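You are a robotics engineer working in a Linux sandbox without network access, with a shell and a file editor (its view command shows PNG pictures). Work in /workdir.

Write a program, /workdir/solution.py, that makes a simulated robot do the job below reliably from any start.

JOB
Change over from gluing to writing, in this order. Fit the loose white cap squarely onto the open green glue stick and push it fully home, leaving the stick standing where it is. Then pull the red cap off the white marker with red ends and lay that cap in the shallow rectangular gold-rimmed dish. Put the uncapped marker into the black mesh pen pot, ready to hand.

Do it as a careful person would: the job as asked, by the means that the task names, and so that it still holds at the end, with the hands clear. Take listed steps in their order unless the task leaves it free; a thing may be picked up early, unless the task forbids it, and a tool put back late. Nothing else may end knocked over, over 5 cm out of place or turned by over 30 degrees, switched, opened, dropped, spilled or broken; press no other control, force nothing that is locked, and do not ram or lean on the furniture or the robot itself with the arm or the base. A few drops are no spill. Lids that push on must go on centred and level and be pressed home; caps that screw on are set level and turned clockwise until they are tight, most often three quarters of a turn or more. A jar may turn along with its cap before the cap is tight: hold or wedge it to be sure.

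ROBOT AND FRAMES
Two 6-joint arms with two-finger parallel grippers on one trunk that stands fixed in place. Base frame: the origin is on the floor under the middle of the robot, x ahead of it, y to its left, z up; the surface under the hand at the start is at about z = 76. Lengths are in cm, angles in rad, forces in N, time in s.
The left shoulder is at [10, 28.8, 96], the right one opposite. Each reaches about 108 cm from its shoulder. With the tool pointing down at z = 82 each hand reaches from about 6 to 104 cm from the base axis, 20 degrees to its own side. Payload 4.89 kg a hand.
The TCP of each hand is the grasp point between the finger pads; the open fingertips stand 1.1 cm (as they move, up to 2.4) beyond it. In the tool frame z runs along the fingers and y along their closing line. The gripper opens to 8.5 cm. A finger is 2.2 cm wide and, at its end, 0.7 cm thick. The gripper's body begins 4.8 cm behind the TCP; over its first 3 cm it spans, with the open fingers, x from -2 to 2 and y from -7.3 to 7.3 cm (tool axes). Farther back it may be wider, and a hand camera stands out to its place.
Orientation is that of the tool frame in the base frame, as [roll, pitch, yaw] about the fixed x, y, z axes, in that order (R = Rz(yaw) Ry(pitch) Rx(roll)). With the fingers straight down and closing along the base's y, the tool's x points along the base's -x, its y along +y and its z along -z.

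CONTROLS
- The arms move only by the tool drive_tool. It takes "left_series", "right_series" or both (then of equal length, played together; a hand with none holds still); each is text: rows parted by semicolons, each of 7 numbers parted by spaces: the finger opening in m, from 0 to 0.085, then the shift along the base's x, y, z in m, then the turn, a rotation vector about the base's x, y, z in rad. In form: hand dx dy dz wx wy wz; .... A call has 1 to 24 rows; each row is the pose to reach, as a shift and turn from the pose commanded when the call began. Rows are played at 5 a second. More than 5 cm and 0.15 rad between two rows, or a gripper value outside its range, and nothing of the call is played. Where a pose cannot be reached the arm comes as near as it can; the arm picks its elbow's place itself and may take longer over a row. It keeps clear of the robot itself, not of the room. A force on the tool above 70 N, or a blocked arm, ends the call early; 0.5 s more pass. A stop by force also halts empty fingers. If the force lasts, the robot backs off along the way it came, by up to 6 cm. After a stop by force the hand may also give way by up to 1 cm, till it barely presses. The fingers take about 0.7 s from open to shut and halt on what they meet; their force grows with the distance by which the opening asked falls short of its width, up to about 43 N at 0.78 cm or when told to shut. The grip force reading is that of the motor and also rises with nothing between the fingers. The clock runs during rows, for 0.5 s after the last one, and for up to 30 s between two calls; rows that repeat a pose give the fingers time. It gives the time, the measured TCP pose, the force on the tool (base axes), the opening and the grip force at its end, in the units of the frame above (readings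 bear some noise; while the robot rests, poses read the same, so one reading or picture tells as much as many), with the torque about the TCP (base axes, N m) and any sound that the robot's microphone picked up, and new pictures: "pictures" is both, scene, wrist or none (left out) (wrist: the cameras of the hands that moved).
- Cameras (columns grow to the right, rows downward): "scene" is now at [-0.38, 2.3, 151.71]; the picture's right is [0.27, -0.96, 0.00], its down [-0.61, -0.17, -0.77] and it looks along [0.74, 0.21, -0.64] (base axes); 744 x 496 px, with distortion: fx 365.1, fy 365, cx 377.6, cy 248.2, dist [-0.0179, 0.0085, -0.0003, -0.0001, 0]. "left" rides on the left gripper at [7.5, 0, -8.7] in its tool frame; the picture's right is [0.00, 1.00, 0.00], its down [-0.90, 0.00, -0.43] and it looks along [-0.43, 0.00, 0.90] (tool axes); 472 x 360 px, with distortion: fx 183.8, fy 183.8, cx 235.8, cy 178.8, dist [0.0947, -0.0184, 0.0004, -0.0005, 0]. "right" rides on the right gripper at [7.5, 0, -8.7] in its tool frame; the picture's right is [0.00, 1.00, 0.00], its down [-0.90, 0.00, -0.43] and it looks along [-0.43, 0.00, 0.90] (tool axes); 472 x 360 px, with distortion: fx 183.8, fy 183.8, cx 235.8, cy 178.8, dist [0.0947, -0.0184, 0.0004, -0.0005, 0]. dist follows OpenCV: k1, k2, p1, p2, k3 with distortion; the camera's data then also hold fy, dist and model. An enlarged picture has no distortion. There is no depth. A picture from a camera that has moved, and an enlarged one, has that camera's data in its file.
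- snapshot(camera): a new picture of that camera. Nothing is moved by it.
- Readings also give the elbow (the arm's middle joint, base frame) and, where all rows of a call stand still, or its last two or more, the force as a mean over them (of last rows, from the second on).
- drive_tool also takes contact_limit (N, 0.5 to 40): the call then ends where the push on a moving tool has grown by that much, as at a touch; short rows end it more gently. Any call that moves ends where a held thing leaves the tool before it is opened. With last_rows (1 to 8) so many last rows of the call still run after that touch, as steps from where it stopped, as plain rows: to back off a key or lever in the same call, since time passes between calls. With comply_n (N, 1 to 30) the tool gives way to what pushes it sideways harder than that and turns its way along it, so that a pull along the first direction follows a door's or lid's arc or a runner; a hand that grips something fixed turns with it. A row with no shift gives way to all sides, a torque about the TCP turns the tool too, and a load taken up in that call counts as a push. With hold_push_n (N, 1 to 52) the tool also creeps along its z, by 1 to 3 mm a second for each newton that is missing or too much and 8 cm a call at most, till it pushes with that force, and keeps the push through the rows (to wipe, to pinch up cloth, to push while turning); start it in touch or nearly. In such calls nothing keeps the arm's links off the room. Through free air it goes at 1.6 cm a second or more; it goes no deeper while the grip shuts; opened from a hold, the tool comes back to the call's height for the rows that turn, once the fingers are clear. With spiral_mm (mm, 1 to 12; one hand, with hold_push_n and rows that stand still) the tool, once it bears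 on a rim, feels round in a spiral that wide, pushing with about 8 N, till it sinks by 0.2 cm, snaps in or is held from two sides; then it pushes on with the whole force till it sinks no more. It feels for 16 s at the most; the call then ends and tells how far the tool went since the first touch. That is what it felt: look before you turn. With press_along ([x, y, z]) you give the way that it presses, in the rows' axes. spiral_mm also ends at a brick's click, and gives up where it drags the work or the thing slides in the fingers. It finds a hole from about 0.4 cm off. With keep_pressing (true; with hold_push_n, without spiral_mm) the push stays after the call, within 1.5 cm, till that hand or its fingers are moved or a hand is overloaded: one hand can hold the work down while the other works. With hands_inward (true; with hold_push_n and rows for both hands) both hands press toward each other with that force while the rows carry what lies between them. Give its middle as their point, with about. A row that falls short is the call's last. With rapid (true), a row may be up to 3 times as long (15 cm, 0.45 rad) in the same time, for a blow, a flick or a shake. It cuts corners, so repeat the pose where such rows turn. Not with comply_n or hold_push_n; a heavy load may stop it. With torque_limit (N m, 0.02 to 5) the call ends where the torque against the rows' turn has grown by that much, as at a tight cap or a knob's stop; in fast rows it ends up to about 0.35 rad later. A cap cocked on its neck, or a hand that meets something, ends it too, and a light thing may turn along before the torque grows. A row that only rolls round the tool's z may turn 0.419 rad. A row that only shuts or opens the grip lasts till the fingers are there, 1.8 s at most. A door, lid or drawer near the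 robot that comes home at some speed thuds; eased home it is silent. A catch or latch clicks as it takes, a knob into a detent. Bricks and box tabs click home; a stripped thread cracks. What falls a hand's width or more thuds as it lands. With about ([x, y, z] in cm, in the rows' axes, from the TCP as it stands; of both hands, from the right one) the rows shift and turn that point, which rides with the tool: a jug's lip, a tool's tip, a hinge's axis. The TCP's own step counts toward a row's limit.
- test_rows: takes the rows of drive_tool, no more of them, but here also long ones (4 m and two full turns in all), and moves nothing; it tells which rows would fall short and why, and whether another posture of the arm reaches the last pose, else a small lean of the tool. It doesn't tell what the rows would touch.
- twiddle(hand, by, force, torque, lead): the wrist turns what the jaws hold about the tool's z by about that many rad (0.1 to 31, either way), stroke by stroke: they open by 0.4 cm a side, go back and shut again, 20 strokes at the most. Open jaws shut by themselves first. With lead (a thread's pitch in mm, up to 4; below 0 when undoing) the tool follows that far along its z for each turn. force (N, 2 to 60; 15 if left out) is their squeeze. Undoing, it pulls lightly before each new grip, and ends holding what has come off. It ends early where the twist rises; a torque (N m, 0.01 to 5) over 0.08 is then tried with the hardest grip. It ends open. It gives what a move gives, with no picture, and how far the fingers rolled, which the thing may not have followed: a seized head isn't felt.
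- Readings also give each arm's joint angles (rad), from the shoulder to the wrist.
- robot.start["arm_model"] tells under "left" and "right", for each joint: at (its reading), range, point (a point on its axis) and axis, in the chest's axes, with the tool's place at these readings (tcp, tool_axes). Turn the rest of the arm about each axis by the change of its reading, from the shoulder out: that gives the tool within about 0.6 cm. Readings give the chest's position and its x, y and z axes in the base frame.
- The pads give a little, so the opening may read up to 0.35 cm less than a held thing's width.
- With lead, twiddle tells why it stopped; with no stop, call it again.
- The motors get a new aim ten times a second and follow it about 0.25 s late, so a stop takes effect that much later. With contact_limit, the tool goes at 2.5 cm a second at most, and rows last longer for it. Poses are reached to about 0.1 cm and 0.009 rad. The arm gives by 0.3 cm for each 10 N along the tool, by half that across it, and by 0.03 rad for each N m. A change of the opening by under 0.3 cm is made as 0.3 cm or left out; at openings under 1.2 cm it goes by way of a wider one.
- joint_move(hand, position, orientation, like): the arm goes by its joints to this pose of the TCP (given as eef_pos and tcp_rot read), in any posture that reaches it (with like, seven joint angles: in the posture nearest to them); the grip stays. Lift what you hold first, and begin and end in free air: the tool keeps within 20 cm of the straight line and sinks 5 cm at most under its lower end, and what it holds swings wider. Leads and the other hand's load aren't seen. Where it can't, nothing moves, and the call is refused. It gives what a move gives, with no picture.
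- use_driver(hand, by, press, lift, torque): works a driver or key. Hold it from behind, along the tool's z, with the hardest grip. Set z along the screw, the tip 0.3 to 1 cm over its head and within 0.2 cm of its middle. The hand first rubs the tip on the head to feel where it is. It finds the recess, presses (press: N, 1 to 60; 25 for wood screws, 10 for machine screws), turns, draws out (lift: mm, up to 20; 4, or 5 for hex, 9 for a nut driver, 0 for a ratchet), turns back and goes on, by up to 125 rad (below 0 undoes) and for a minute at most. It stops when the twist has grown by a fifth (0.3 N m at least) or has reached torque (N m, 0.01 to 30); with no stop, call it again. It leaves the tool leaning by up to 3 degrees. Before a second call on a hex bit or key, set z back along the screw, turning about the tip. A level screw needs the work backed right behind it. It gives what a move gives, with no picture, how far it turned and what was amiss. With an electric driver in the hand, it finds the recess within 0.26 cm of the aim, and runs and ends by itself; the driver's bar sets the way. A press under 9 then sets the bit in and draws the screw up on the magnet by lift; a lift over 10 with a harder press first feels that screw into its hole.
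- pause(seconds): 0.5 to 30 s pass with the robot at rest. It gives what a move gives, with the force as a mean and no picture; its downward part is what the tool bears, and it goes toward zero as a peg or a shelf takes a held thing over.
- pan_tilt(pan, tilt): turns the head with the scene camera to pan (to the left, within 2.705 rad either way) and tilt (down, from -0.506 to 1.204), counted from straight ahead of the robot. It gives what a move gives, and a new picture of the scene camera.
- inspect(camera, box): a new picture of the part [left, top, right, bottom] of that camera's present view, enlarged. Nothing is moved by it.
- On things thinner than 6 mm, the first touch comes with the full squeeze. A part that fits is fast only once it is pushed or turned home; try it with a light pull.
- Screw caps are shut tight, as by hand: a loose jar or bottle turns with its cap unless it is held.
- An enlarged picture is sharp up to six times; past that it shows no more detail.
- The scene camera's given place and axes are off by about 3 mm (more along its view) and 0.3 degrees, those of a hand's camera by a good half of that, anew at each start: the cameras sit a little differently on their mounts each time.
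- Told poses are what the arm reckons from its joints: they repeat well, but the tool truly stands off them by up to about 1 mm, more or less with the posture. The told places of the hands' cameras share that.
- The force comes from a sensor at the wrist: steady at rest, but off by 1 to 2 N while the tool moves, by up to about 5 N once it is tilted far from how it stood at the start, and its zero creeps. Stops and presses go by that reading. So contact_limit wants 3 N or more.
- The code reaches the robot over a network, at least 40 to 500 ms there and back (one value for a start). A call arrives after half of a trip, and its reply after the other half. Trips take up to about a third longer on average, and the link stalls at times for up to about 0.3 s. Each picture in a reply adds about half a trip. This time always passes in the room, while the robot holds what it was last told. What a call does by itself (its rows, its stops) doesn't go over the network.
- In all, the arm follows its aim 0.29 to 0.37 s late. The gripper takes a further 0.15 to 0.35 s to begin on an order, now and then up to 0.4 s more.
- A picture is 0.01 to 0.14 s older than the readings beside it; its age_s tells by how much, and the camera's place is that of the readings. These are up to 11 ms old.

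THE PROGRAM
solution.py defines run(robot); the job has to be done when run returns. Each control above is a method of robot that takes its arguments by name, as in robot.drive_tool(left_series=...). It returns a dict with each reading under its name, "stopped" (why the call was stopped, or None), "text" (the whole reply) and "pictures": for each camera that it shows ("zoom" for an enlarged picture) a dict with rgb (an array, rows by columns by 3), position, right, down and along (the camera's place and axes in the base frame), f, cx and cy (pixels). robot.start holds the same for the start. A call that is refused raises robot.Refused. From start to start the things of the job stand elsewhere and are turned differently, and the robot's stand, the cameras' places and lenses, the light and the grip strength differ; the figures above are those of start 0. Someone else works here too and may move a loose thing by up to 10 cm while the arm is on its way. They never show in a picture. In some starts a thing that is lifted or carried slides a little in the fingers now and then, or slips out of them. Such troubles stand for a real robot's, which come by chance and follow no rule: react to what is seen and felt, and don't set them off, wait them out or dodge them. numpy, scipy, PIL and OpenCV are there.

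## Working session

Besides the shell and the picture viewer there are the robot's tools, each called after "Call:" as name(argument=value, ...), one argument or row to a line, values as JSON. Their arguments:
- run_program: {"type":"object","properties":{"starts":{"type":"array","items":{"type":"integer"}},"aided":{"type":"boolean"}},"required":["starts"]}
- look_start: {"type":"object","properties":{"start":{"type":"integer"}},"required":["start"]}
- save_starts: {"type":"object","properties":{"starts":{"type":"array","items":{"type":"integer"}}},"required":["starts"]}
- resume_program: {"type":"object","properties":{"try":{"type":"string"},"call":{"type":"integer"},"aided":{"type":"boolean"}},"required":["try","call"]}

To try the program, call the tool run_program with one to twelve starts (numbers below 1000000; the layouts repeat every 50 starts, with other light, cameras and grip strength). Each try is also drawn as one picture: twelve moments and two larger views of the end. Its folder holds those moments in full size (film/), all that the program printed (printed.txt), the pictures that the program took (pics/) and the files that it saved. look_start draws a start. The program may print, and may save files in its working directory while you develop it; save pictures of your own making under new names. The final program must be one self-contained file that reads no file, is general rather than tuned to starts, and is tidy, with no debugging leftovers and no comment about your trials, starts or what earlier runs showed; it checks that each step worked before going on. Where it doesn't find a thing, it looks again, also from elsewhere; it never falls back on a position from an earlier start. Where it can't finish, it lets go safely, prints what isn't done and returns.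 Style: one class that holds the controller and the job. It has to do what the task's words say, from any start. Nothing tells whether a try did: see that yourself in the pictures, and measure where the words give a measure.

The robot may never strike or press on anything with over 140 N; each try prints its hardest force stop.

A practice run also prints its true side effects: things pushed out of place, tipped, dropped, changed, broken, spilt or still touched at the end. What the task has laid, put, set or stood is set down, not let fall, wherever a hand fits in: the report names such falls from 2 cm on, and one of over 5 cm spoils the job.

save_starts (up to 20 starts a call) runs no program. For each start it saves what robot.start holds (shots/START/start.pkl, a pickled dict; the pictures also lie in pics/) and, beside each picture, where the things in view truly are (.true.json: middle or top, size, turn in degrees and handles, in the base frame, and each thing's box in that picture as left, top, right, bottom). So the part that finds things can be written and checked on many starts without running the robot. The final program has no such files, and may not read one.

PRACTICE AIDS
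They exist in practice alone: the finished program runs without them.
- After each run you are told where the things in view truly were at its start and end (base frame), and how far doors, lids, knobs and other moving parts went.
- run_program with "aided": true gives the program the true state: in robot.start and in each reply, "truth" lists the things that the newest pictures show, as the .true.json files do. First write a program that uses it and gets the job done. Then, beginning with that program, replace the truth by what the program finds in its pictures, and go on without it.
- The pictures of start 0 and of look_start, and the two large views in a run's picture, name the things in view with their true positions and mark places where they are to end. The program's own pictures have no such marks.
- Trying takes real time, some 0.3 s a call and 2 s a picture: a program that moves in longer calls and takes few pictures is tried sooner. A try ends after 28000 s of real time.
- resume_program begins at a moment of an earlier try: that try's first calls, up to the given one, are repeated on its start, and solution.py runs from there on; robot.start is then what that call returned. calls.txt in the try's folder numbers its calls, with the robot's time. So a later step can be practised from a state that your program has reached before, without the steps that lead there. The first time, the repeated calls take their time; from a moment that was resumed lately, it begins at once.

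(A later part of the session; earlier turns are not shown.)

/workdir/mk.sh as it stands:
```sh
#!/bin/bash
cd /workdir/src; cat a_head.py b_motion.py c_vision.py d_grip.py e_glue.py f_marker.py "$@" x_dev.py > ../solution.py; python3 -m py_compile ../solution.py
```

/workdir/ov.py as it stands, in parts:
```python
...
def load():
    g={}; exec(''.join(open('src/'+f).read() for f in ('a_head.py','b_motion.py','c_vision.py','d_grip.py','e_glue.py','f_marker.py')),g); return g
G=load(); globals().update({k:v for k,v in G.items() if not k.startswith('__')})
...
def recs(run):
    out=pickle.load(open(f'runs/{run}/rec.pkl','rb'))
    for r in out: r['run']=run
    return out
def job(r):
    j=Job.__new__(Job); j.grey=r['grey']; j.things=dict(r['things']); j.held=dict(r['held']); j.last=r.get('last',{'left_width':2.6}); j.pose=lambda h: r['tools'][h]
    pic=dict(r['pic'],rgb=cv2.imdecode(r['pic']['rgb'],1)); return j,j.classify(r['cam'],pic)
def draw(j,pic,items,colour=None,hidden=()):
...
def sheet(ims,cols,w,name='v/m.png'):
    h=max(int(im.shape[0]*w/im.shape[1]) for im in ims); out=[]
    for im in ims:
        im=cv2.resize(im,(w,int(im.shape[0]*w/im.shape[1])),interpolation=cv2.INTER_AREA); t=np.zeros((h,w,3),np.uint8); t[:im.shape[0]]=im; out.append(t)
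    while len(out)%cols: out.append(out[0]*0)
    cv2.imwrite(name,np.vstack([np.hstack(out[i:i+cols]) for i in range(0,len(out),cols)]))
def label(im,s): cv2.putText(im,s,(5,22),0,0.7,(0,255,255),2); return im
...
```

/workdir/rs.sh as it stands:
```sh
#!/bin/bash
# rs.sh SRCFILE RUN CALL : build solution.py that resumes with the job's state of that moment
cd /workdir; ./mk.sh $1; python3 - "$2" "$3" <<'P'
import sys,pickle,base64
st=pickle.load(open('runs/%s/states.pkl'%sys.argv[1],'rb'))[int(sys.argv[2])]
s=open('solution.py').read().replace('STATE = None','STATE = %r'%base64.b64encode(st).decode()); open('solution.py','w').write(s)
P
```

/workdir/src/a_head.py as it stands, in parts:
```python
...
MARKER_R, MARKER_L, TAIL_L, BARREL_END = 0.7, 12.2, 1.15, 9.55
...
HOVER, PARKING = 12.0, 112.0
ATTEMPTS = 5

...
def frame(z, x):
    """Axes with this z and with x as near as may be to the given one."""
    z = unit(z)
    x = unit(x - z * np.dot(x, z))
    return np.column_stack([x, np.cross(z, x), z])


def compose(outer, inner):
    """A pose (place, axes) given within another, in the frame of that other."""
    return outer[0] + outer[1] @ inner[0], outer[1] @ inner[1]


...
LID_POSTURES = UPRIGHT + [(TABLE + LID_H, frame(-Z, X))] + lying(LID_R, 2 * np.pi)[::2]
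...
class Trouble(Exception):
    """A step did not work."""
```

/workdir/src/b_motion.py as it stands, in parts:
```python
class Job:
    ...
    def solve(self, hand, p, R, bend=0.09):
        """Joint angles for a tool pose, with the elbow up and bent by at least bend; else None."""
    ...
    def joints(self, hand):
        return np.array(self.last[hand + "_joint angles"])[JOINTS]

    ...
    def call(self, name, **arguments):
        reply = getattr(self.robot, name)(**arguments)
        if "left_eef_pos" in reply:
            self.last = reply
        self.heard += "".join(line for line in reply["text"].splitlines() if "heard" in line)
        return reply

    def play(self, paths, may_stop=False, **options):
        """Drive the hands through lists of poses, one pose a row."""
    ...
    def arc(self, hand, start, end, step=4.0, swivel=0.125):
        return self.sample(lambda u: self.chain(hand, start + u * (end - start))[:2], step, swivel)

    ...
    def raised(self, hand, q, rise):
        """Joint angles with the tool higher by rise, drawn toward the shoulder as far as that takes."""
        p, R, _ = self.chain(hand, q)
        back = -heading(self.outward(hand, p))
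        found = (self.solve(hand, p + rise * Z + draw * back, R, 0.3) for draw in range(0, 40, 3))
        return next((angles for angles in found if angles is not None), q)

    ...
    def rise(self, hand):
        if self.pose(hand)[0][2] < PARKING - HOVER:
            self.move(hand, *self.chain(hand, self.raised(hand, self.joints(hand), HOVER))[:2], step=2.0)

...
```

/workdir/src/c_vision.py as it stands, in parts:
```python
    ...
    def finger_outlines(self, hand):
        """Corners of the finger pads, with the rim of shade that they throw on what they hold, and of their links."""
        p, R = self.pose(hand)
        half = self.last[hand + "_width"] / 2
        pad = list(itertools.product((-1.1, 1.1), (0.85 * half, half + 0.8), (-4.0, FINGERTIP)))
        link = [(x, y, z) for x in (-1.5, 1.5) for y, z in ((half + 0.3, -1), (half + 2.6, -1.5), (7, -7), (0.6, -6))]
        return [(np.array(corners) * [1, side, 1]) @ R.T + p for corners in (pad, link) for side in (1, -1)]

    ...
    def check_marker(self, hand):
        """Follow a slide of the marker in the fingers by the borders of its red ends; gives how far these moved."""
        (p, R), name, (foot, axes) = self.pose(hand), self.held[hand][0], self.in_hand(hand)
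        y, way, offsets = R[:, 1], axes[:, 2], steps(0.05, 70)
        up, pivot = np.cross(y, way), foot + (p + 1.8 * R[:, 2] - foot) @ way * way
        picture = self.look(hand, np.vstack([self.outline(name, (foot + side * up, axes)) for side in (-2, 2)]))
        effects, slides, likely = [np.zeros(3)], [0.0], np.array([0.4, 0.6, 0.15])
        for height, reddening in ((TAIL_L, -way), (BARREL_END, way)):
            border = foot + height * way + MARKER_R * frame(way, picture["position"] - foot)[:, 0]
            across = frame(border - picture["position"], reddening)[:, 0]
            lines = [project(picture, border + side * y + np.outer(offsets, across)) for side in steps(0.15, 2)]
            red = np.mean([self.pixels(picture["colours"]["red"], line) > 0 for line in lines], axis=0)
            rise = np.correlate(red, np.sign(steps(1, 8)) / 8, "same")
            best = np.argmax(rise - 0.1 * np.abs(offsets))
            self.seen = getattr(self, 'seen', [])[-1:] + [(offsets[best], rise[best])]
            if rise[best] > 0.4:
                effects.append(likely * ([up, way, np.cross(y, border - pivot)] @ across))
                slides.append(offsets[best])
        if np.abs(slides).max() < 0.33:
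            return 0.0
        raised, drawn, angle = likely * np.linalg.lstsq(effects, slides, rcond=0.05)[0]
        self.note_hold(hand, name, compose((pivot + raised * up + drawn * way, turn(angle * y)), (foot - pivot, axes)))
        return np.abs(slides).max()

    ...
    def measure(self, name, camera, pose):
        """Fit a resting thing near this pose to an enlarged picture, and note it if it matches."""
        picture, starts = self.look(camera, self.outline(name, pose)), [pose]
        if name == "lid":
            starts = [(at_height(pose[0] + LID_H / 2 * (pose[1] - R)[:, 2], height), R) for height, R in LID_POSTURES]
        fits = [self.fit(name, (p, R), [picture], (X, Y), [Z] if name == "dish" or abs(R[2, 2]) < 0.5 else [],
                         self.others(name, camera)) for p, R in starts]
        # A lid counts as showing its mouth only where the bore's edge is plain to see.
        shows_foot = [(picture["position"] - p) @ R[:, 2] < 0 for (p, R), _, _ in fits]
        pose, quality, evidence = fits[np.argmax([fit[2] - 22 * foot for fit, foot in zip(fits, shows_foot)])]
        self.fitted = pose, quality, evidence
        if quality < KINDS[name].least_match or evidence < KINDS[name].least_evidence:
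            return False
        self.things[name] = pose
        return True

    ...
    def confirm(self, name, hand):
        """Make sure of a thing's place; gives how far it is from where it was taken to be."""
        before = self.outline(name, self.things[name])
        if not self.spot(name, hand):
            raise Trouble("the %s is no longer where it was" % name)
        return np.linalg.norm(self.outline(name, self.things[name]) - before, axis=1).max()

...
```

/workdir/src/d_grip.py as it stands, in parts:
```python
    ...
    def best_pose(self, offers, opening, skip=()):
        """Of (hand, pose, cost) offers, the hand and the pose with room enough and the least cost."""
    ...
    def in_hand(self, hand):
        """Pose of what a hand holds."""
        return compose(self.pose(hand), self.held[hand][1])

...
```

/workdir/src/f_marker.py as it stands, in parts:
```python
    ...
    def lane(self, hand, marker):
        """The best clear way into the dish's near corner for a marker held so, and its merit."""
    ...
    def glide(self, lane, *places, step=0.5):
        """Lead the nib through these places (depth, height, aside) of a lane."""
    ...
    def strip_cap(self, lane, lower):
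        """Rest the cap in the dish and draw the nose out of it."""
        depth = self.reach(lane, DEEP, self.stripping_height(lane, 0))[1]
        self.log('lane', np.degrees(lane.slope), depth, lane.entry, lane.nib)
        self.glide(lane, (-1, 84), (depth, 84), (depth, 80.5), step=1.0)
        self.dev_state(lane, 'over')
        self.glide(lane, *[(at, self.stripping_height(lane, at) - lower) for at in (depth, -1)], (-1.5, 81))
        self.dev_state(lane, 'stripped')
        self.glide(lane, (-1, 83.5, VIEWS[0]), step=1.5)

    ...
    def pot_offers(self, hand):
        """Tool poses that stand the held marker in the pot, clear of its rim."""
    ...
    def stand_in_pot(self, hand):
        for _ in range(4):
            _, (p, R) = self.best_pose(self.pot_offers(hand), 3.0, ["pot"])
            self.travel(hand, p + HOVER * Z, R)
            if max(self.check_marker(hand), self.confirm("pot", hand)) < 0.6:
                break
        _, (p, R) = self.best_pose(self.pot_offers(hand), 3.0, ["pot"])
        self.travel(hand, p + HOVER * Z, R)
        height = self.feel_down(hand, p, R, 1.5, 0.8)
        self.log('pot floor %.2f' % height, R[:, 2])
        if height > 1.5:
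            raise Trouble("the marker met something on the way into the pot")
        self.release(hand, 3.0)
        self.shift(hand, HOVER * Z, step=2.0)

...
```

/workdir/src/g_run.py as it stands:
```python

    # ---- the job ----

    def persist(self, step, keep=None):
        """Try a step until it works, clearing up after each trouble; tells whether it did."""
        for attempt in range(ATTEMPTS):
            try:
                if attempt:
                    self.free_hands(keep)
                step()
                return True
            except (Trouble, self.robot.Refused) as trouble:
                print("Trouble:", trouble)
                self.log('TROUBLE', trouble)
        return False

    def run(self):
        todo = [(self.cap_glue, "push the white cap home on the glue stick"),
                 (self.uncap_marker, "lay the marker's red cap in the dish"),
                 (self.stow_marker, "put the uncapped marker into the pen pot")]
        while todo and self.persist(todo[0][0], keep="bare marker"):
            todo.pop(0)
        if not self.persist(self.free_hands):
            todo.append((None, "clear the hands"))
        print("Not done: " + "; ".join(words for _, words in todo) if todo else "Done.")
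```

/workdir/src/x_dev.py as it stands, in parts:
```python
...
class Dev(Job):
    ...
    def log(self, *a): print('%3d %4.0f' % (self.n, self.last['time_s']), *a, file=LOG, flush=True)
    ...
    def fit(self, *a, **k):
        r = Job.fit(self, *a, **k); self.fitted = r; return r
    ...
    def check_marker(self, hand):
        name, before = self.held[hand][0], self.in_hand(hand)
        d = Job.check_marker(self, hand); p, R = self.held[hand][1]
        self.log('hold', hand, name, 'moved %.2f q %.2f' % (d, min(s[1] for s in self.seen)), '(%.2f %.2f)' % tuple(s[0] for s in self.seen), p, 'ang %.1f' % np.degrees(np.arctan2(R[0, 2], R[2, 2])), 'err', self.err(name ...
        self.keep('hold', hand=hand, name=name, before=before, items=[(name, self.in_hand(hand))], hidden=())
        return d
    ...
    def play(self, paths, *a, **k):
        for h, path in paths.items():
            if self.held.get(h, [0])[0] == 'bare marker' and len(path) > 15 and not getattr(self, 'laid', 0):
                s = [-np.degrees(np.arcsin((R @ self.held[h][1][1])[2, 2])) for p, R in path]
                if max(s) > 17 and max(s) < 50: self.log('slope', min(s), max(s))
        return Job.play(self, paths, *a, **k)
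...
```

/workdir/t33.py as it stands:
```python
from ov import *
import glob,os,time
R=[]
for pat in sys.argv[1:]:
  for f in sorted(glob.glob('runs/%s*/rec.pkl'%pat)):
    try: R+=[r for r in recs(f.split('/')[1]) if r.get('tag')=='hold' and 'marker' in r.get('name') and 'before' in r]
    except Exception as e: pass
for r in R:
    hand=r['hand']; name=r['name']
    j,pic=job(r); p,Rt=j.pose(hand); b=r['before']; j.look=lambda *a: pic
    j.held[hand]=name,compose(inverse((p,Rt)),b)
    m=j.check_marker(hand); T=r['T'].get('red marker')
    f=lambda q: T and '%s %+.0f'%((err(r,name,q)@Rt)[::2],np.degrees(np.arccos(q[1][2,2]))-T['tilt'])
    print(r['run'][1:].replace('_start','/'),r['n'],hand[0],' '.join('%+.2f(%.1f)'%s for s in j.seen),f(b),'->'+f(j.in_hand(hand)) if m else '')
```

```bash
cd /workdir; ./sm.sh 039 | cut -c1-2500
```

```text
== runs/039_start12
22 touch 0.12; 'right', 0.6, 0.55; gap 1.07; lane 13/1.6; 78 stripped nib (-1.4 1.8 80.96) cap (1.2 2.1 78.40) 128 -144.0 mk 103; cap q 0.88; 89 pushed nib (1.6 2.2 78.17) cap (2.9 2.3 77.70) 99 150.0 mk 103; cap q 0.74; 98 pushed nib (1.4 1.7 78.08) cap (3.1 2.1 77.50) 90 108.0 mk 103; cap q 0.78; 104 inset 2.09; 110 pot floor -0.41; in pot 0.0271; 120 cpu 20
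== runs/039_start13
23 touch 0.21; 35 measure dish scene q 0.27 s 26 z [0. 0. 1.] REJECT [-13.46 23.14 0. ] tilt 0; 'right', 0.6, 0.45; gap 1.07; lane 17/1.7; 80 slope 1.4217434149768386 17.213942147796704; 81 slope 16.94223435558201 17.2139402525488; 82 stripped nib (-1.4 1.8 80.84) cap None mk 106; cap q 0.82; 92 slope 17.0687153976827 17.213850040257167; 93 pushed nib (1.7 2.3 78.28) cap (2.7 2.2 77.90) 106 -143.0 mk 106; 93 slope 17.136412747555955 17.213849210844895; cap q 0.86; 101 slope 17.20110704169583 17.213853178375242; 102 pushed nib (1.9 1.9 78.17) cap (3.4 2.5 77.40) 90 -81.0 mk 106; 102 slope 17.168765851374314 17.213949100016556; cap q 0.80; 108 inset 2.37; 110 hold right bare marker moved 0.00 q 0.28 (0.05 -2.70) [0.31 0. 1.78] ang 25.5 err [ 2.03 0.07 -0.19] tilt 159; 114 pot floor -0.08; in pot 0.0000; 120 TROUBLE the marker is not in the pot; in pot 0.0000; 146 TROUBLE the fingers did not get the bare marker; in pot 0.0000; 169 measure bare marker right q 0.66 s 100 z [ 0.81 -0.58 0. ] [ 1.12 -0.89 0. ] tilt 90; 174 stopped in row 17 (right hand): the held thing left the tool; the commanded pose is now th heard: th; 174 TROUBLE the bare marker slipped out of the fingers; in pot 0.0000; 215 stopped in row 21 (right hand): the held thing left the tool; the commanded pose is now th heard: th; 215 TROUBLE the bare marker slipped out of the fingers; in pot 0.0224; 232 cpu 84
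== runs/039_start14
7 measure marker scene q 0.86 s 147 z [0.04 1. 0. ] [ 1.36 -0.17 -0.05] tilt 89; 9 measure pot scene q 0.61 s 83 z [0. 0. 1.] [ 1.22 -0.46 0. ] tilt 0; 23 touch 0.02; 33 measure pot scene q 0.61 s 83 z [0. 0. 1.] [ 1.28 -0.46 0. ] tilt 0; 35 measure dish scene q 0.70 s 149 z [0. 0. 1.] [ 2.45 -0.41 0. ] tilt 0; 37 measure marker scene q 0.86 s 147 z [0.04 1. 0. ] [ 1.35 -0.18 -0.05] tilt 89; 'left', 0.6, 0.35; gap 1.07; lane 14/3.2; 81 stripped nib (-1.4 1.9 80.99) cap (1.8 2.3 78.20) 119 -145.0 mk 104; cap q 0.79; 90 hold left bare marker moved 0.55 q 0.88 (0.20 -0.55) [0.3 0. 1.61] ang 17.1 err [-0.17 0.04 -0.11] tilt 106; 92 pushed nib (1.7 2.4 78.28) cap (3.1 2.4 77.80) 102 -111.0 mk 107; 92 slope 16.92366007342796 17.08631927155754; cap q 0.67; 98 inset 2.48; 99 stopped in row 22 (left hand): the held thing left the tool; the commanded pose is now the heard: th; 99 TROUBLE the bare marker slipped out of the fingers; 109 measure pot scene q 0.58 s 83 z [0. 0. 1.] [ 1.22 -0.46 0. ] tilt 0; in pot 0.0264; 116 cpu 15
== runs/039_start2
22 touch 0.09; 'left', 1.8, 0.35; gap 1.07; lane 15/3.5; 81 stripped nib (-1.4 2.0 80.94) cap (3.9 3.5 77.40) 90 -104.0 mk 104; cap q 0.81; 89 inset 3.51; 96 pot floor -0.02; in pot 0.0272; 107 cpu 14
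== runs/039_start6
23 touch 0.02; 46 measure dish left q 0.76 s 157 z [0. 0. 1.] [ 0.08 -0.48 0. ] tilt 0; 'right', 0.6, 0.35; gap 1.07; lane 11/2.8; 80 stripped nib (-1.2 1.6 80.87) cap None mk 101; cap q 0.70; 88 inset 2.44; 94 pot floor -0.17; in pot 0.0270; 104 cpu 13
== runs/039_start7
22 touch 0.16; 'left', 1.8, 0.35; gap 1.06; lane 15/3.5; 83 stripped nib (-1.4 1.7 81.02) cap (3.3 3.1 77.40) 90 -104.0 mk 105; 85 hold left bare marker moved 0.35 q 0.72 (0.10 -0.35) [0.03 0. 0.51] ang 17.9 err [-0.03 -0.05 -0.02] tilt 107; cap q 0.81; 91 inset 3.15; 98 pot floor -0.22; in pot 0.0359; 109 cpu 12
== runs/039_start8
13 measure stick left q 0.00 s 0 z [0. 0. 1.] REJECT [-0.85 0.16 0.05] tilt 0; 15 measure stick left q 0.16 s 5 z [0. 0. 1.] REJECT [-0.02 -0.01 0.05] tilt 0; 27 touch 0.14; 'right', 0.6, 0.45; gap 1.07; lane 15/2.8; 83 stripped nib (-1.3 1.8 80.96) cap None mk 106; cap q 0.60; 91 inset 2.50; 93 hold right bare marker moved 0.55 q 0.78 (0.10 -0.55) [0.35 0. 1.79] ang 22.3 err [-0.03 -0.01 0.03] tilt 169; 97 pot floor -0.27; in pot 0.0269; 107 cpu 15
== runs/039_start9
22 touch 0.02; 'left', 1.8, 0.35; gap 0.99; lane 15/3.5; 82 stripped nib (-1.4 1.8 81.02) cap (3.2 3.3 77.40) 90 -107.0 mk 104; cap q 0.82; 90 inset 3.27; 93 hold left bare marker moved 0.50 q 0.90 (-0.05 -0.50) [-0.02 -0. 0.67] ang 15.8 err [ 0.03 -0.08 -0.03] tilt 9; 107 pot floor -0.10; in pot 0.0165; 116 cpu 15
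```

```bash
cd /workdir && grep -vE "measure|^ *[0-9]+ +[0-9]+ (fits|lip|slope|before|over|after)" runs/039_start13/log.txt | sed -n '/stripped/,$p' | cut -c1-190; cat > t32.py <<'E'
from ov import *
import glob
ims=[]
for a in sys.argv[1:]:
    run,ns=a.split(':')
    for r in recs(run):
        if r.get('tag')=='hold' and str(r['n']) in ns.split(','):
            j,pic=job(r); ims.append(label(draw(j,pic,[(r['name'],r['before'])],'red',[*r['hidden'],*j.finger_outlines(r['hand'])]),'%s %d'%(r['run'][9:],r['n'])))
sheet(ims,2,800)
E
python3 t32.py 039_start13:99,110 039_start14:83,90; sed -n '109,116p;170,175p' runs/039_start13/calls.txt | cut -c1-150
```

```text
 82  146 stripped nib (-1.4 1.8 80.84) cap None mk 106 
 84  148 hold right bare marker moved 0.00 q 0.95 (0.10 0.05) [0.31 0.   1.78] ang 25.5 err [-0.02  0.05 -0.04] tilt 106
 85  148 nose 0.77
 89  153 cap q 0.82 s 233 [ 0.82  0.1  -0.56] notruth
 91  153 hold right bare marker moved 0.00 q 0.85 (0.15 0.00) [0.31 0.   1.78] ang 25.5 err [-0.06  0.05  0.03] tilt 106
 93  163 pushed nib (1.7 2.3 78.28) cap (2.7 2.2 77.90) 106 -143.0 mk 106 
 98  172 cap q 0.86 s 234 [ 0.89  0.17 -0.43] notruth
100  172 hold right bare marker moved 0.00 q 0.78 (0.10 0.00) [0.31 0.   1.78] ang 25.5 err [-0.07  0.02 -0.06] tilt 106
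102  183 pushed nib (1.9 1.9 78.17) cap (3.4 2.5 77.40) 90 -81.0 mk 106 
107  192 cap q 0.80 s 228 [ 0.99  0.15 -0.03] notruth
108  192 inset 2.37 [123.64  -9.88  77.25]
110  199 hold right bare marker moved 0.00 q 0.28 (0.05 -2.70) [0.31 0.   1.78] ang 25.5 err [ 2.03  0.07 -0.19] tilt 159
114  209     stopped in row 11 (right hand): the force on the tool changed by as much as was asked; the
114  209 pot floor -0.08 [-0.43  0.13 -0.89]
115  210      heard: thud
120  220 in pot 0.0000
120  220 TROUBLE the marker is not in the pot
132  234 in pot 0.0000
146  274 take right bare marker w 0.0 F 32.2 
146  274 TROUBLE the fingers did not get the bare marker
158  289 in pot 0.0000
172  331 take right bare marker w 1.35 F 39.4 [ 1.17 -0.83 -0.  ] tilt 90
174  337     stopped in row 17 (right hand): the held thing left the tool; the commanded pose is now th heard: thud
174  337 TROUBLE the bare marker slipped out of the fingers
187  355 in pot 0.0000
200  396 take left bare marker w 1.39 F 39.3 [ 0.02 -0.06 -0.  ] tilt 90
202  398 hold left bare marker moved 0.00 q 0.78 (0.10 0.05) [-6.5  -0.    1.84] ang 90.3 err [ 0.02  0.01 -0.05] tilt 90
202  398 meeting [56. -6. 93.] [ 0.7   0.72 -0.  ]
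205  404 hold left bare marker moved 0.00 q 0.95 (0.15 -0.10) [-6.5  -0.    1.84] ang 90.3 err [ 0.04 -0.04 -0.04] tilt 91
209  415 take right bare marker w 1.39 F 40.2 [ 0.06  0.03 -0.04] tilt 91
210  415 hold right bare marker moved 0.00 q 0.97 (-0.05 -0.05) [ 0.01 -0.    0.96] ang 22.7 err [ 0.06  0.03 -0.04] tilt 91
215  430     stopped in row 21 (right hand): the held thing left the tool; the commanded pose is now th heard: thud
215  430 TROUBLE the bare marker slipped out of the fingers
228  447 in pot 0.0224
232  456 cpu 84
109 199.2 s drive_tool
110 199.2 s inspect
111 199.4 s inspect
112 201.2 s drive_tool
113 206.2 s drive_tool
114 209.1 s drive_tool
115 210.4 s drive_tool
116 212.7 s drive_tool
170 323.6 s drive_tool
171 329.2 s drive_tool
172 330.7 s drive_tool
173 333.0 s drive_tool
174 337.0 s drive_tool
175 338.3 s drive_tool
```

View /workdir/v/m.png

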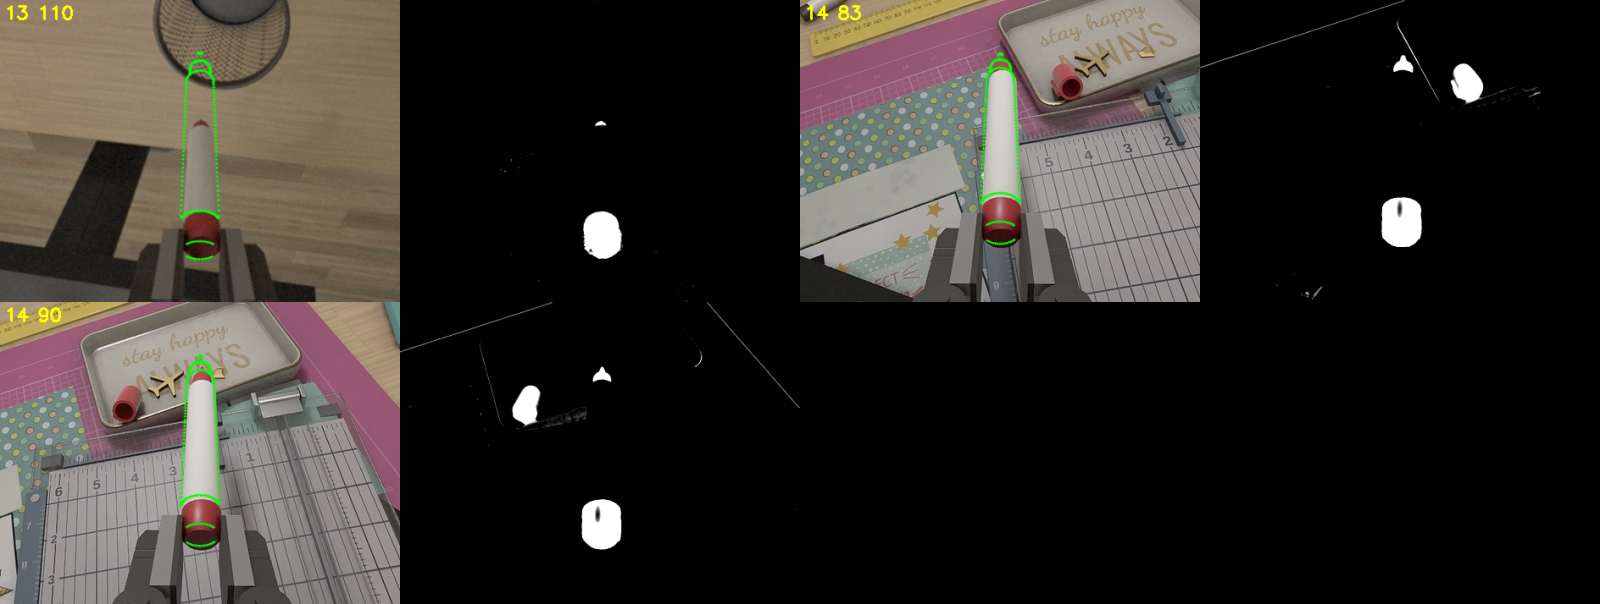

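```bash
cd /workdir && grep -E "measure bare" runs/039_start13/log.txt | cut -c1-150; python3 ov.py 2m 800 039_start13:$(grep -E "measure bare" runs/039_start13/log.txt | awk '{printf "%s,",$1}')
```

```text
140  240 measure bare marker scene q 0.88 s 156 z [-0.54  0.84  0.  ]  [-0.72  0.09  0.  ] tilt 90
143  264 measure bare marker right q 0.87 s 104 z [-0.54  0.84  0.  ]  [ 0.03 -0.07  0.  ] tilt 90
166  294 measure bare marker scene q 0.78 s 103 z [ 0.82 -0.57  0.  ]  [ 0.57 -0.76  0.  ] tilt 90
169  322 measure bare marker right q 0.66 s 100 z [ 0.81 -0.58  0.  ]  [ 1.12 -0.89  0.  ] tilt 90
195  360 measure bare marker scene q 0.73 s 141 z [-1.    0.06  0.  ]  [-0.63 -0.03  0.  ] tilt 90
197  387 measure bare marker left q 0.84 s 134 z [-1.    0.07  0.  ]  [0.01 0.01 0.  ] tilt 90
039_start13 140 bare marker [-0.72  0.09  0.  ]
039_start13 143 bare marker [ 0.03 -0.07  0.  ]
039_start13 166 bare marker [ 0.57 -0.76  0.  ]
039_start13 169 bare marker [ 1.12 -0.89  0.  ]
039_start13 195 bare marker [-0.63 -0.03  0.  ]
039_start13 197 bare marker [0.01 0.01 0.  ]
```

View /workdir/v/m.png

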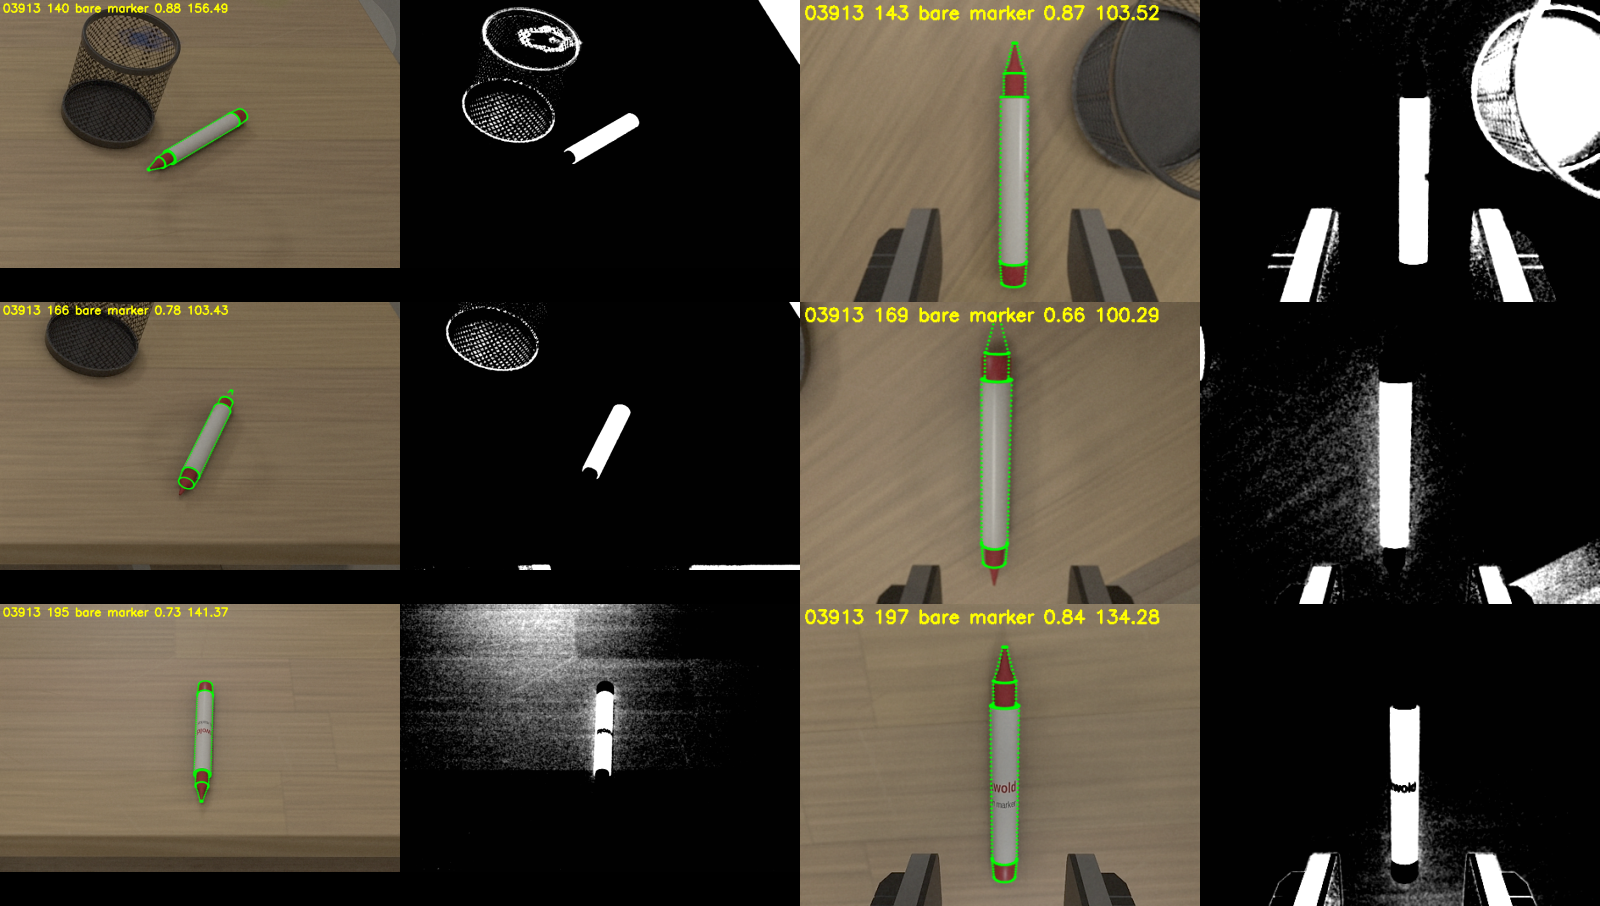

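```bash
cd /workdir && python3 - <<'P'
from ov import *
for r in recs('039_start13'):
    if 114<r['n']<200 and 'red marker' in r['T']: t=r['T']['red marker']; print(r['n'],r['tag'],r.get('name'),t['centre'],t['yaw'],t['tilt'],r['tools']['right'][0], r['tools']['right'][1][:,2])
P
sed -n '141,149p' runs/039_start13/calls.txt; sed -n '/^143/,/^147/p' runs/039_start13/log.txt | cut -c1-160
```

```text
119 measure pot [69.9, -41.7, 76.7] 33.0 90 [ 72.01 -34.69  96.03] [ 0.   -0.01 -1.  ]
120 pot None [69.9, -41.7, 76.7] 33.0 90 [ 72.01 -34.69  96.03] [ 0.   -0.01 -1.  ]
127 measure capped stick [69.9, -41.7, 76.7] 33.0 90 [ 36.   -65.94 112.02] [-0. -0. -1.]
129 measure pot [69.9, -41.7, 76.7] 33.0 90 [ 36.   -65.94 112.02] [-0. -0. -1.]
131 measure pot [69.9, -41.7, 76.7] 33.0 90 [ 72.98 -34.72  96.03] [-0.  0. -1.]
132 pot None [69.9, -41.7, 76.7] 33.0 90 [ 72.98 -34.72  96.03] [-0.  0. -1.]
136 measure capped stick [69.9, -41.7, 76.7] 33.0 90 [ 35.98 -65.96 111.97] [ 0. -0. -1.]
138 measure pot [69.9, -41.7, 76.7] 33.0 90 [ 35.98 -65.96 111.97] [ 0. -0. -1.]
140 measure bare marker [69.9, -41.7, 76.7] 33.0 90 [ 35.98 -65.96 111.97] [ 0. -0. -1.]
142 measure pot [69.9, -41.7, 76.7] 33.0 90 [ 70.23 -43.14  90.65] [-0.19  0.28 -0.94]
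143 measure bare marker [69.9, -41.7, 76.7] 33.0 90 [ 70.23 -43.14  90.65] [-0.19  0.28 -0.94]
153 measure capped stick [61.1, -41.1, 76.7] 55.0 90 [ 36.   -65.97 112.02] [ 0.  0. -1.]
155 measure pot [61.1, -41.1, 76.7] 55.0 90 [ 36.   -65.97 112.02] [ 0.  0. -1.]
157 measure pot [61.1, -41.1, 76.7] 55.0 90 [ 73.   -34.67  95.93] [ 0. -0. -1.]
158 pot None [61.1, -41.1, 76.7] 55.0 90 [ 73.   -34.67  95.93] [ 0. -0. -1.]
162 measure capped stick [61.1, -41.1, 76.7] 55.0 90 [ 35.95 -65.99 112.07] [-0. -0. -1.]
164 measure pot [61.1, -41.1, 76.7] 55.0 90 [ 35.95 -65.99 112.07] [-0. -0. -1.]
166 measure bare marker [61.1, -41.1, 76.7] 55.0 90 [ 35.95 -65.99 112.07] [-0. -0. -1.]
169 measure bare marker [61.1, -41.1, 76.7] 55.0 90 [ 61.94 -42.14  90.45] [ 0. -0. -1.]
182 measure capped stick [60.8, -4.6, 76.7] -94.0 90 [ 36.02 -66.02 111.91] [-0.    0.01 -1.  ]
184 measure pot [60.8, -4.6, 76.7] -94.0 90 [ 36.02 -66.02 111.91] [-0.    0.01 -1.  ]
186 measure pot [60.8, -4.6, 76.7] -94.0 90 [ 73.01 -34.65  96.03] [-0. -0. -1.]
187 pot None [60.8, -4.6, 76.7] -94.0 90 [ 73.01 -34.65  96.03] [-0. -0. -1.]
191 measure capped stick [60.8, -4.6, 76.7] -94.0 90 [ 35.98 -66.11 112.  ] [ 0.  0. -1.]
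193 measure pot [60.8, -4.6, 76.7] -94.0 90 [ 35.98 -66.11 112.  ] [ 0.  0. -1.]
195 measure bare marker [60.8, -4.6, 76.7] -94.0 90 [ 35.98 -66.11 112.  ] [ 0.  0. -1.]
197 measure bare marker [60.8, -4.6, 76.7] -94.0 90 [ 35.98 -66.12 112.  ] [ 0.  0. -1.]
141 264.4 s drive_tool
142 264.5 s inspect
143 264.7 s inspect
144 266.4 s drive_tool
145 272.1 s drive_tool
146 273.6 s drive_tool
147 275.1 s drive_tool
148 276.6 s drive_tool
149 278.5 s drive_tool
143  264 measure bare marker right q 0.87 s 104 z [-0.54  0.84  0.  ]  [ 0.03 -0.07  0.  ] tilt 90
146  274 take right bare marker w 0.0 F 32.2 
146  274 TROUBLE the fingers did not get the bare marker
153  284 measure capped stick scene q 0.93 s 99 z [0. 0. 1.]  [-0.67 -0.19  0.05] tilt 0
155  284 measure pot scene q 0.60 s 84 z [0. 0. 1.]  [-0.63 -0.01  0.  ] tilt 0
157  289 measure pot right q 0.59 s 85 z [0. 0. 1.]  [0.03 0.02 0.  ] tilt 0
158  289 in pot 0.0000
162  294 measure capped stick scene q 0.93 s 99 z [0. 0. 1.]  [-0.66 -0.19  0.05] tilt 0
164  294 measure pot scene q 0.60 s 84 z [0. 0. 1.]  [-0.65 -0.01  0.  ] tilt 0
166  294 measure bare marker scene q 0.78 s 103 z [ 0.82 -0.57  0.  ]  [ 0.57 -0.76  0.  ] tilt 90
169  322 measure bare marker right q 0.66 s 100 z [ 0.81 -0.58  0.  ]  [ 1.12 -0.89  0.  ] tilt 90
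172  331 take right bare marker w 1.35 F 39.4 [ 1.17 -0.83 -0.  ] tilt 90
174  337     stopped in row 17 (right hand): the held thing left the tool; the commanded pose is now th heard: thud
174  337 TROUBLE the bare marker slipped out of the fingers
182  350 measure capped stick scene q 0.93 s 99 z [0. 0. 1.]  [-0.67 -0.19  0.05] tilt 0
184  350 measure pot scene q 0.60 s 84 z [0. 0. 1.]  [-0.63 -0.01  0.  ] tilt 0
186  355 measure pot right q 0.61 s 85 z [0. 0. 1.]  [0.01 0.01 0.  ] tilt 0
187  355 in pot 0.0000
191  360 measure capped stick scene q 0.93 s 99 z [0. 0. 1.]  [-0.66 -0.19  0.05] tilt 0
193  360 measure pot scene q 0.61 s 84 z [0. 0. 1.]  [-0.65 -0.01  0.  ] tilt 0
195  360 measure bare marker scene q 0.73 s 141 z [-1.    0.06  0.  ]  [-0.63 -0.03  0.  ] tilt 90
197  387 measure bare marker left q 0.84 s 134 z [-1.    0.07  0.  ]  [0.01 0.01 0.  ] tilt 90
200  396 take left bare marker w 1.39 F 39.3 [ 0.02 -0.06 -0.  ] tilt 90
202  398 hold left bare marker moved 0.00 q 0.78 (0.10 0.05) [-6.5  -0.    1.84] ang 90.3 err [ 0.02  0.01 -0.05] tilt 90
202  398 meeting [56. -6. 93.] [ 0.7   0.72 -0.  ]
205  404 hold left bare marker moved 0.00 q 0.95 (0.15 -0.10) [-6.5  -0.    1.84] ang 90.3 err [ 0.04 -0.04 -0.04] tilt 91
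209  415 take right bare marker w 1.39 F 40.2 [ 0.06  0.03 -0.04] tilt 91
210  415 hold right bare marker moved 0.00 q 0.97 (-0.05 -0.05) [ 0.01 -0.    0.96] ang 22.7 err [ 0.06  0.03 -0.04] tilt 91
215  430     stopped in row 21 (right hand): the held thing left the tool; the commanded pose is now th heard: thud
215  430 TROUBLE the bare marker slipped out of the fingers
223  442 measure capped stick scene q 0.93 s 99 z [0. 0. 1.]  [-0.67 -0.19  0.05] tilt 0
225  442 measure pot scene q 0.38 s 84 z [0. 0. 1.]  [-0.62 -0.03  0.  ] tilt 0
227  447 measure pot right q 0.30 s 85 z [0. 0. 1.]  [ 0.03 -0.    0.  ] tilt 0
228  447 in pot 0.0224
232  456 cpu 84
```

```bash
cd /workdir && sed -n '96,101p' runs/039_start14/calls.txt; cat > src/t_ex.py <<'E'

    def run(self):
        (hand,) = self.held
        self.check_marker(hand)
        _, (p, R) = self.best_pose(self.pot_offers(hand), 3.0, ["pot"])
        start, goal = self.joints(hand), self.solve(hand, p + HOVER * Z, R)
        self.log('joints', start, goal)
        way = [start, self.raised(hand, goal, 6), goal]
        path = [pose for a, b in zip(way, way[1:]) for pose in self.arc(hand, a, b, 2.0, 0.06)]
        for i in range(0, len(path), 6):
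            self.play({hand: path[i:i + 6]}); self.log(self.last[hand + '_width'], self.last[hand + '_grasp_force'], self.in_hand(hand)[1][:, 2]); self.check_marker(hand)
        for i in range(3):
            self.call('pause', seconds=5); self.check_marker(hand)
E
./rs.sh t_ex.py 039_start14 98
```

```text
96 186.8 s drive_tool
97 186.9 s inspect
98 188.9 s inspect
99 194.2 s drive_tool
100 195.7 s drive_tool
101 197.7 s drive_tool
```

Call:
resume_program(
  try="039_start14",
  call=98,
  aided=true,
)

```text
start 14: the program ran to its end; ended at 220 s after 21 calls; force stops 0; side effects: red marker is still touched; picture: runs/040_start14/film.png
truly, at the start (base frame, cm): glue stick middle [59.5, 7.9, 80.1], turned 2.0 degrees; red marker middle [70.1, 14.1, 76.8], turned 0.0 degrees; gold-rimmed dish middle [125.8, 5.7, 77.1], turned -90.0 degrees; pen pot middle [76.7, -13.2, 80.9], turned -31.0 degrees; glue stick cap middle [72.0, 32.0, 77.3], turned -90.0 degrees; red marker cap middle [70.2, 19.4, 76.8], turned 0.0 degrees
truly, at the end (base frame, cm): glue stick middle [59.5, 7.9, 80.1], turned 2.0 degrees; red marker middle [76.4, -13.1, 94.4], turned 87.0 degrees; gold-rimmed dish middle [125.8, 5.7, 77.1], turned -90.0 degrees; pen pot middle [76.7, -13.2, 80.9], turned -31.0 degrees; glue stick cap middle [59.5, 7.9, 84.0], turned -120.0 degrees; gold button middle [92.8, -3.9, 76.8], turned -56.0 degrees; gold button middle [93.5, -3.0, 77.1], turned 63.0 degrees; gold button middle [93.6, -2.0, 77.4], turned 97.0 degrees; gold button middle [93.1, -1.9, 76.8], turned -73.0 degrees; gold button middle [94.6, -3.1, 76.8], turned -22.0 degrees; gold button middle [93.9, -1.0, 77.1], turned 46.0 degrees; gold button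 middle [93.5, 0.1, 76.8], turned -90.0 degrees; gold button middle [95.0, -1.1, 76.8], turned -39.0 degrees; clear charm box middle [96.5, -2.9, 77.6], turned -102.0 degrees; gold button middle [96.2, -1.5, 77.1], turned 80.0 degrees; gold button middle [96.6, -2.7, 76.8], turned 12.0 degrees
truly, parts that move: swing-out ruler turns from 0 (shut) to 90 (open) degrees: 0 at the start, 0 to 0 on the way, 0 at the end; trimmer rail turns from 0 (shut) to 100 (open) degrees: -0 at the start, -0 to -0 on the way, -0 at the end; width stop slides from 0 (shut) to 90 (open) mm: 0 at the start, 0 to 0 on the way, 0 at the end
```

```bash
cd /workdir && cat runs/040*/log.txt | cut -c1-170
```

```text
 99  189 hold left bare marker moved 0.00 q 0.82 (-0.05 0.00) [0.3  0.   1.61] ang 17.1 err [-0.21 -0.02 -0.04] tilt 106
 99  189 joints [0.16 1.3  0.67 2.95 1.48 2.93] [0.6  1.05 0.35 1.52 1.88 1.66]
100  191 1.39 43.4 [ 0.83 -0.34 -0.45]
101  191 hold left bare marker moved 0.00 q 0.85 (-0.05 0.00) [0.3  0.   1.61] ang 17.1 err [-0.17 -0.01  0.01] tilt 117
102  193 1.39 43.9 [ 0.69 -0.37 -0.62]
103  193 hold left bare marker moved 0.00 q 0.82 (0.00 0.00) [0.3  0.   1.61] ang 17.1 err [-0.14  0.06 -0.03] tilt 128
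104  195 1.39 43.4 [ 0.53 -0.34 -0.77]
105  195 hold left bare marker moved 0.00 q 0.82 (-0.05 0.00) [0.3  0.   1.61] ang 17.1 err [-0.12  0.07 -0.02] tilt 140
106  197 1.39 43.8 [ 0.37 -0.28 -0.89]
107  197 hold left bare marker moved 0.00 q 0.68 (-0.10 0.05) [0.3  0.   1.61] ang 17.1 err [-0.05 -0.01  0.11] tilt 152
108  199 1.39 43.5 [ 0.21 -0.15 -0.97]
109  199 hold left bare marker moved 0.00 q 0.72 (-0.10 0.05) [0.3  0.   1.61] ang 17.1 err [-0.02  0.06  0.05] tilt 165
110  202 1.37 43.6 [ 0.13 -0.07 -0.99]
111  202 hold left bare marker moved 0.00 q 0.88 (-0.25 0.20) [0.3  0.   1.61] ang 17.1 err [-0.07  0.    0.33] tilt 172
112  203 1.37 43.9 [ 0.13 -0.07 -0.99]
113  203 hold left bare marker moved 0.00 q 0.77 (-0.25 0.20) [0.3  0.   1.61] ang 17.1 err [-0.01  0.    0.3 ] tilt 172
115  209 hold left bare marker moved 0.00 q 0.73 (-0.25 0.20) [0.3  0.   1.61] ang 17.1 err [-0.02 -0.01  0.3 ] tilt 172
117  214 hold left bare marker moved 0.00 q 0.75 (-0.25 0.20) [0.3  0.   1.61] ang 17.1 err [-0.02 -0.01  0.3 ] tilt 172
119  220 hold left bare marker moved 0.00 q 0.73 (-0.25 0.20) [0.3  0.   1.61] ang 17.1 err [-0.02 -0.01  0.3 ] tilt 172
119  220 cpu 1
```

```bash
cd /workdir && python3 - <<'P'
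def sub(f,a,b):
    s=open('src/'+f).read(); assert s.count(a)==1,(f,a,s.count(a)); open('src/'+f,'w').write(s.replace(a,b))
sub('c_vision.py','if rise[best] > 0.4:','if rise[best] > 0.2:')
sub('c_vision.py','np.argmax(rise - 0.1 * np.abs(offsets))','np.argmax(rise * (1 - 0.1 * np.abs(offsets)))')
sub('c_vision.py','''for height, R in LID_POSTURES]
''','''for height, R in LID_POSTURES]
        elif name == "bare marker":
            starts.append(compose(pose, ((TAIL_L + BARREL_END) * Z, frame(-Z, X))))
''')
sub('c_vision.py','''        shows_foot = [(picture["position"] - p) @ R[:, 2] < 0 for (p, R), _, _ in fits]
        pose, quality, evidence = fits[np.argmax([fit[2] - 22 * foot for fit, foot in zip(fits, shows_foot)])]
''','''        merits = [evidence - 22 * ((picture["position"] - p) @ R[:, 2] < 0) if name == "lid" else quality
                  for (p, R), quality, evidence in fits]
        pose, quality, evidence = fits[np.argmax(merits)]
''')
sub('a_head.py','ATTEMPTS = 5','ATTEMPTS = 8')
sub('f_marker.py','''        if height > 1.5:
            raise Trouble("the marker met something on the way into the pot")
''','''        if height > 1.5 or self.confirm("pot", hand) > 1.5:
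            raise Trouble("the marker did not go into the pot")
''')
sub('f_marker.py','''        self.glide(lane, (-1, 84), (depth, 84), (depth, 80.5), step=1.0)
''','''        self.glide(lane, (-1, 84), (depth, 84), step=1.0)
        if self.confirm("dish", lane.hand) > 1.0:
            raise Trouble("the dish has moved")
        self.glide(lane, (depth, 80.5), step=1.0)
''')
P
python3 t33.py 039 | grep -E '\(0\.[0-6]\)|->'; python3 ov.py 2m 800 039_start13:140,143,166,169,195,197; sed -i "s/if max(s) > 17 and max(s) < 50/if max(s) > 20 and max(s) < 50/" src/x_dev.py; ./mk.sh g_run.py
```

```text
39/13 110 r +0.05(1.0) -2.70(0.3) [ 1.91 -0.7 ] +12 ->[-0.18  0.01] -0
39/14 90 l +0.20(1.0) -0.55(0.9) [ 0.23 -0.05] -2 ->[-0.19 -0.09] +1
39/7 85 l +0.10(1.0) -0.35(0.7) [0.25 0.02] -2 ->[-0.01  0.  ] +0
39/8 93 r +0.10(1.0) -0.55(0.8) [ 0.38 -0.13] +2 ->[-0.04 -0.02] +0
39/9 93 l -0.05(1.0) -0.50(0.9) [ 0.36 -0.07] -3 ->[-0.    0.08] +1
039_start13 140 bare marker [-0.72  0.09  0.  ]
039_start13 143 bare marker [ 0.03 -0.07  0.  ]
039_start13 166 bare marker [-0.66  0.12  0.  ]
039_start13 169 bare marker [-0.1  -0.02  0.  ]
039_start13 195 bare marker [-0.63 -0.03  0.  ]
039_start13 197 bare marker [0.01 0.01 0.  ]
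```

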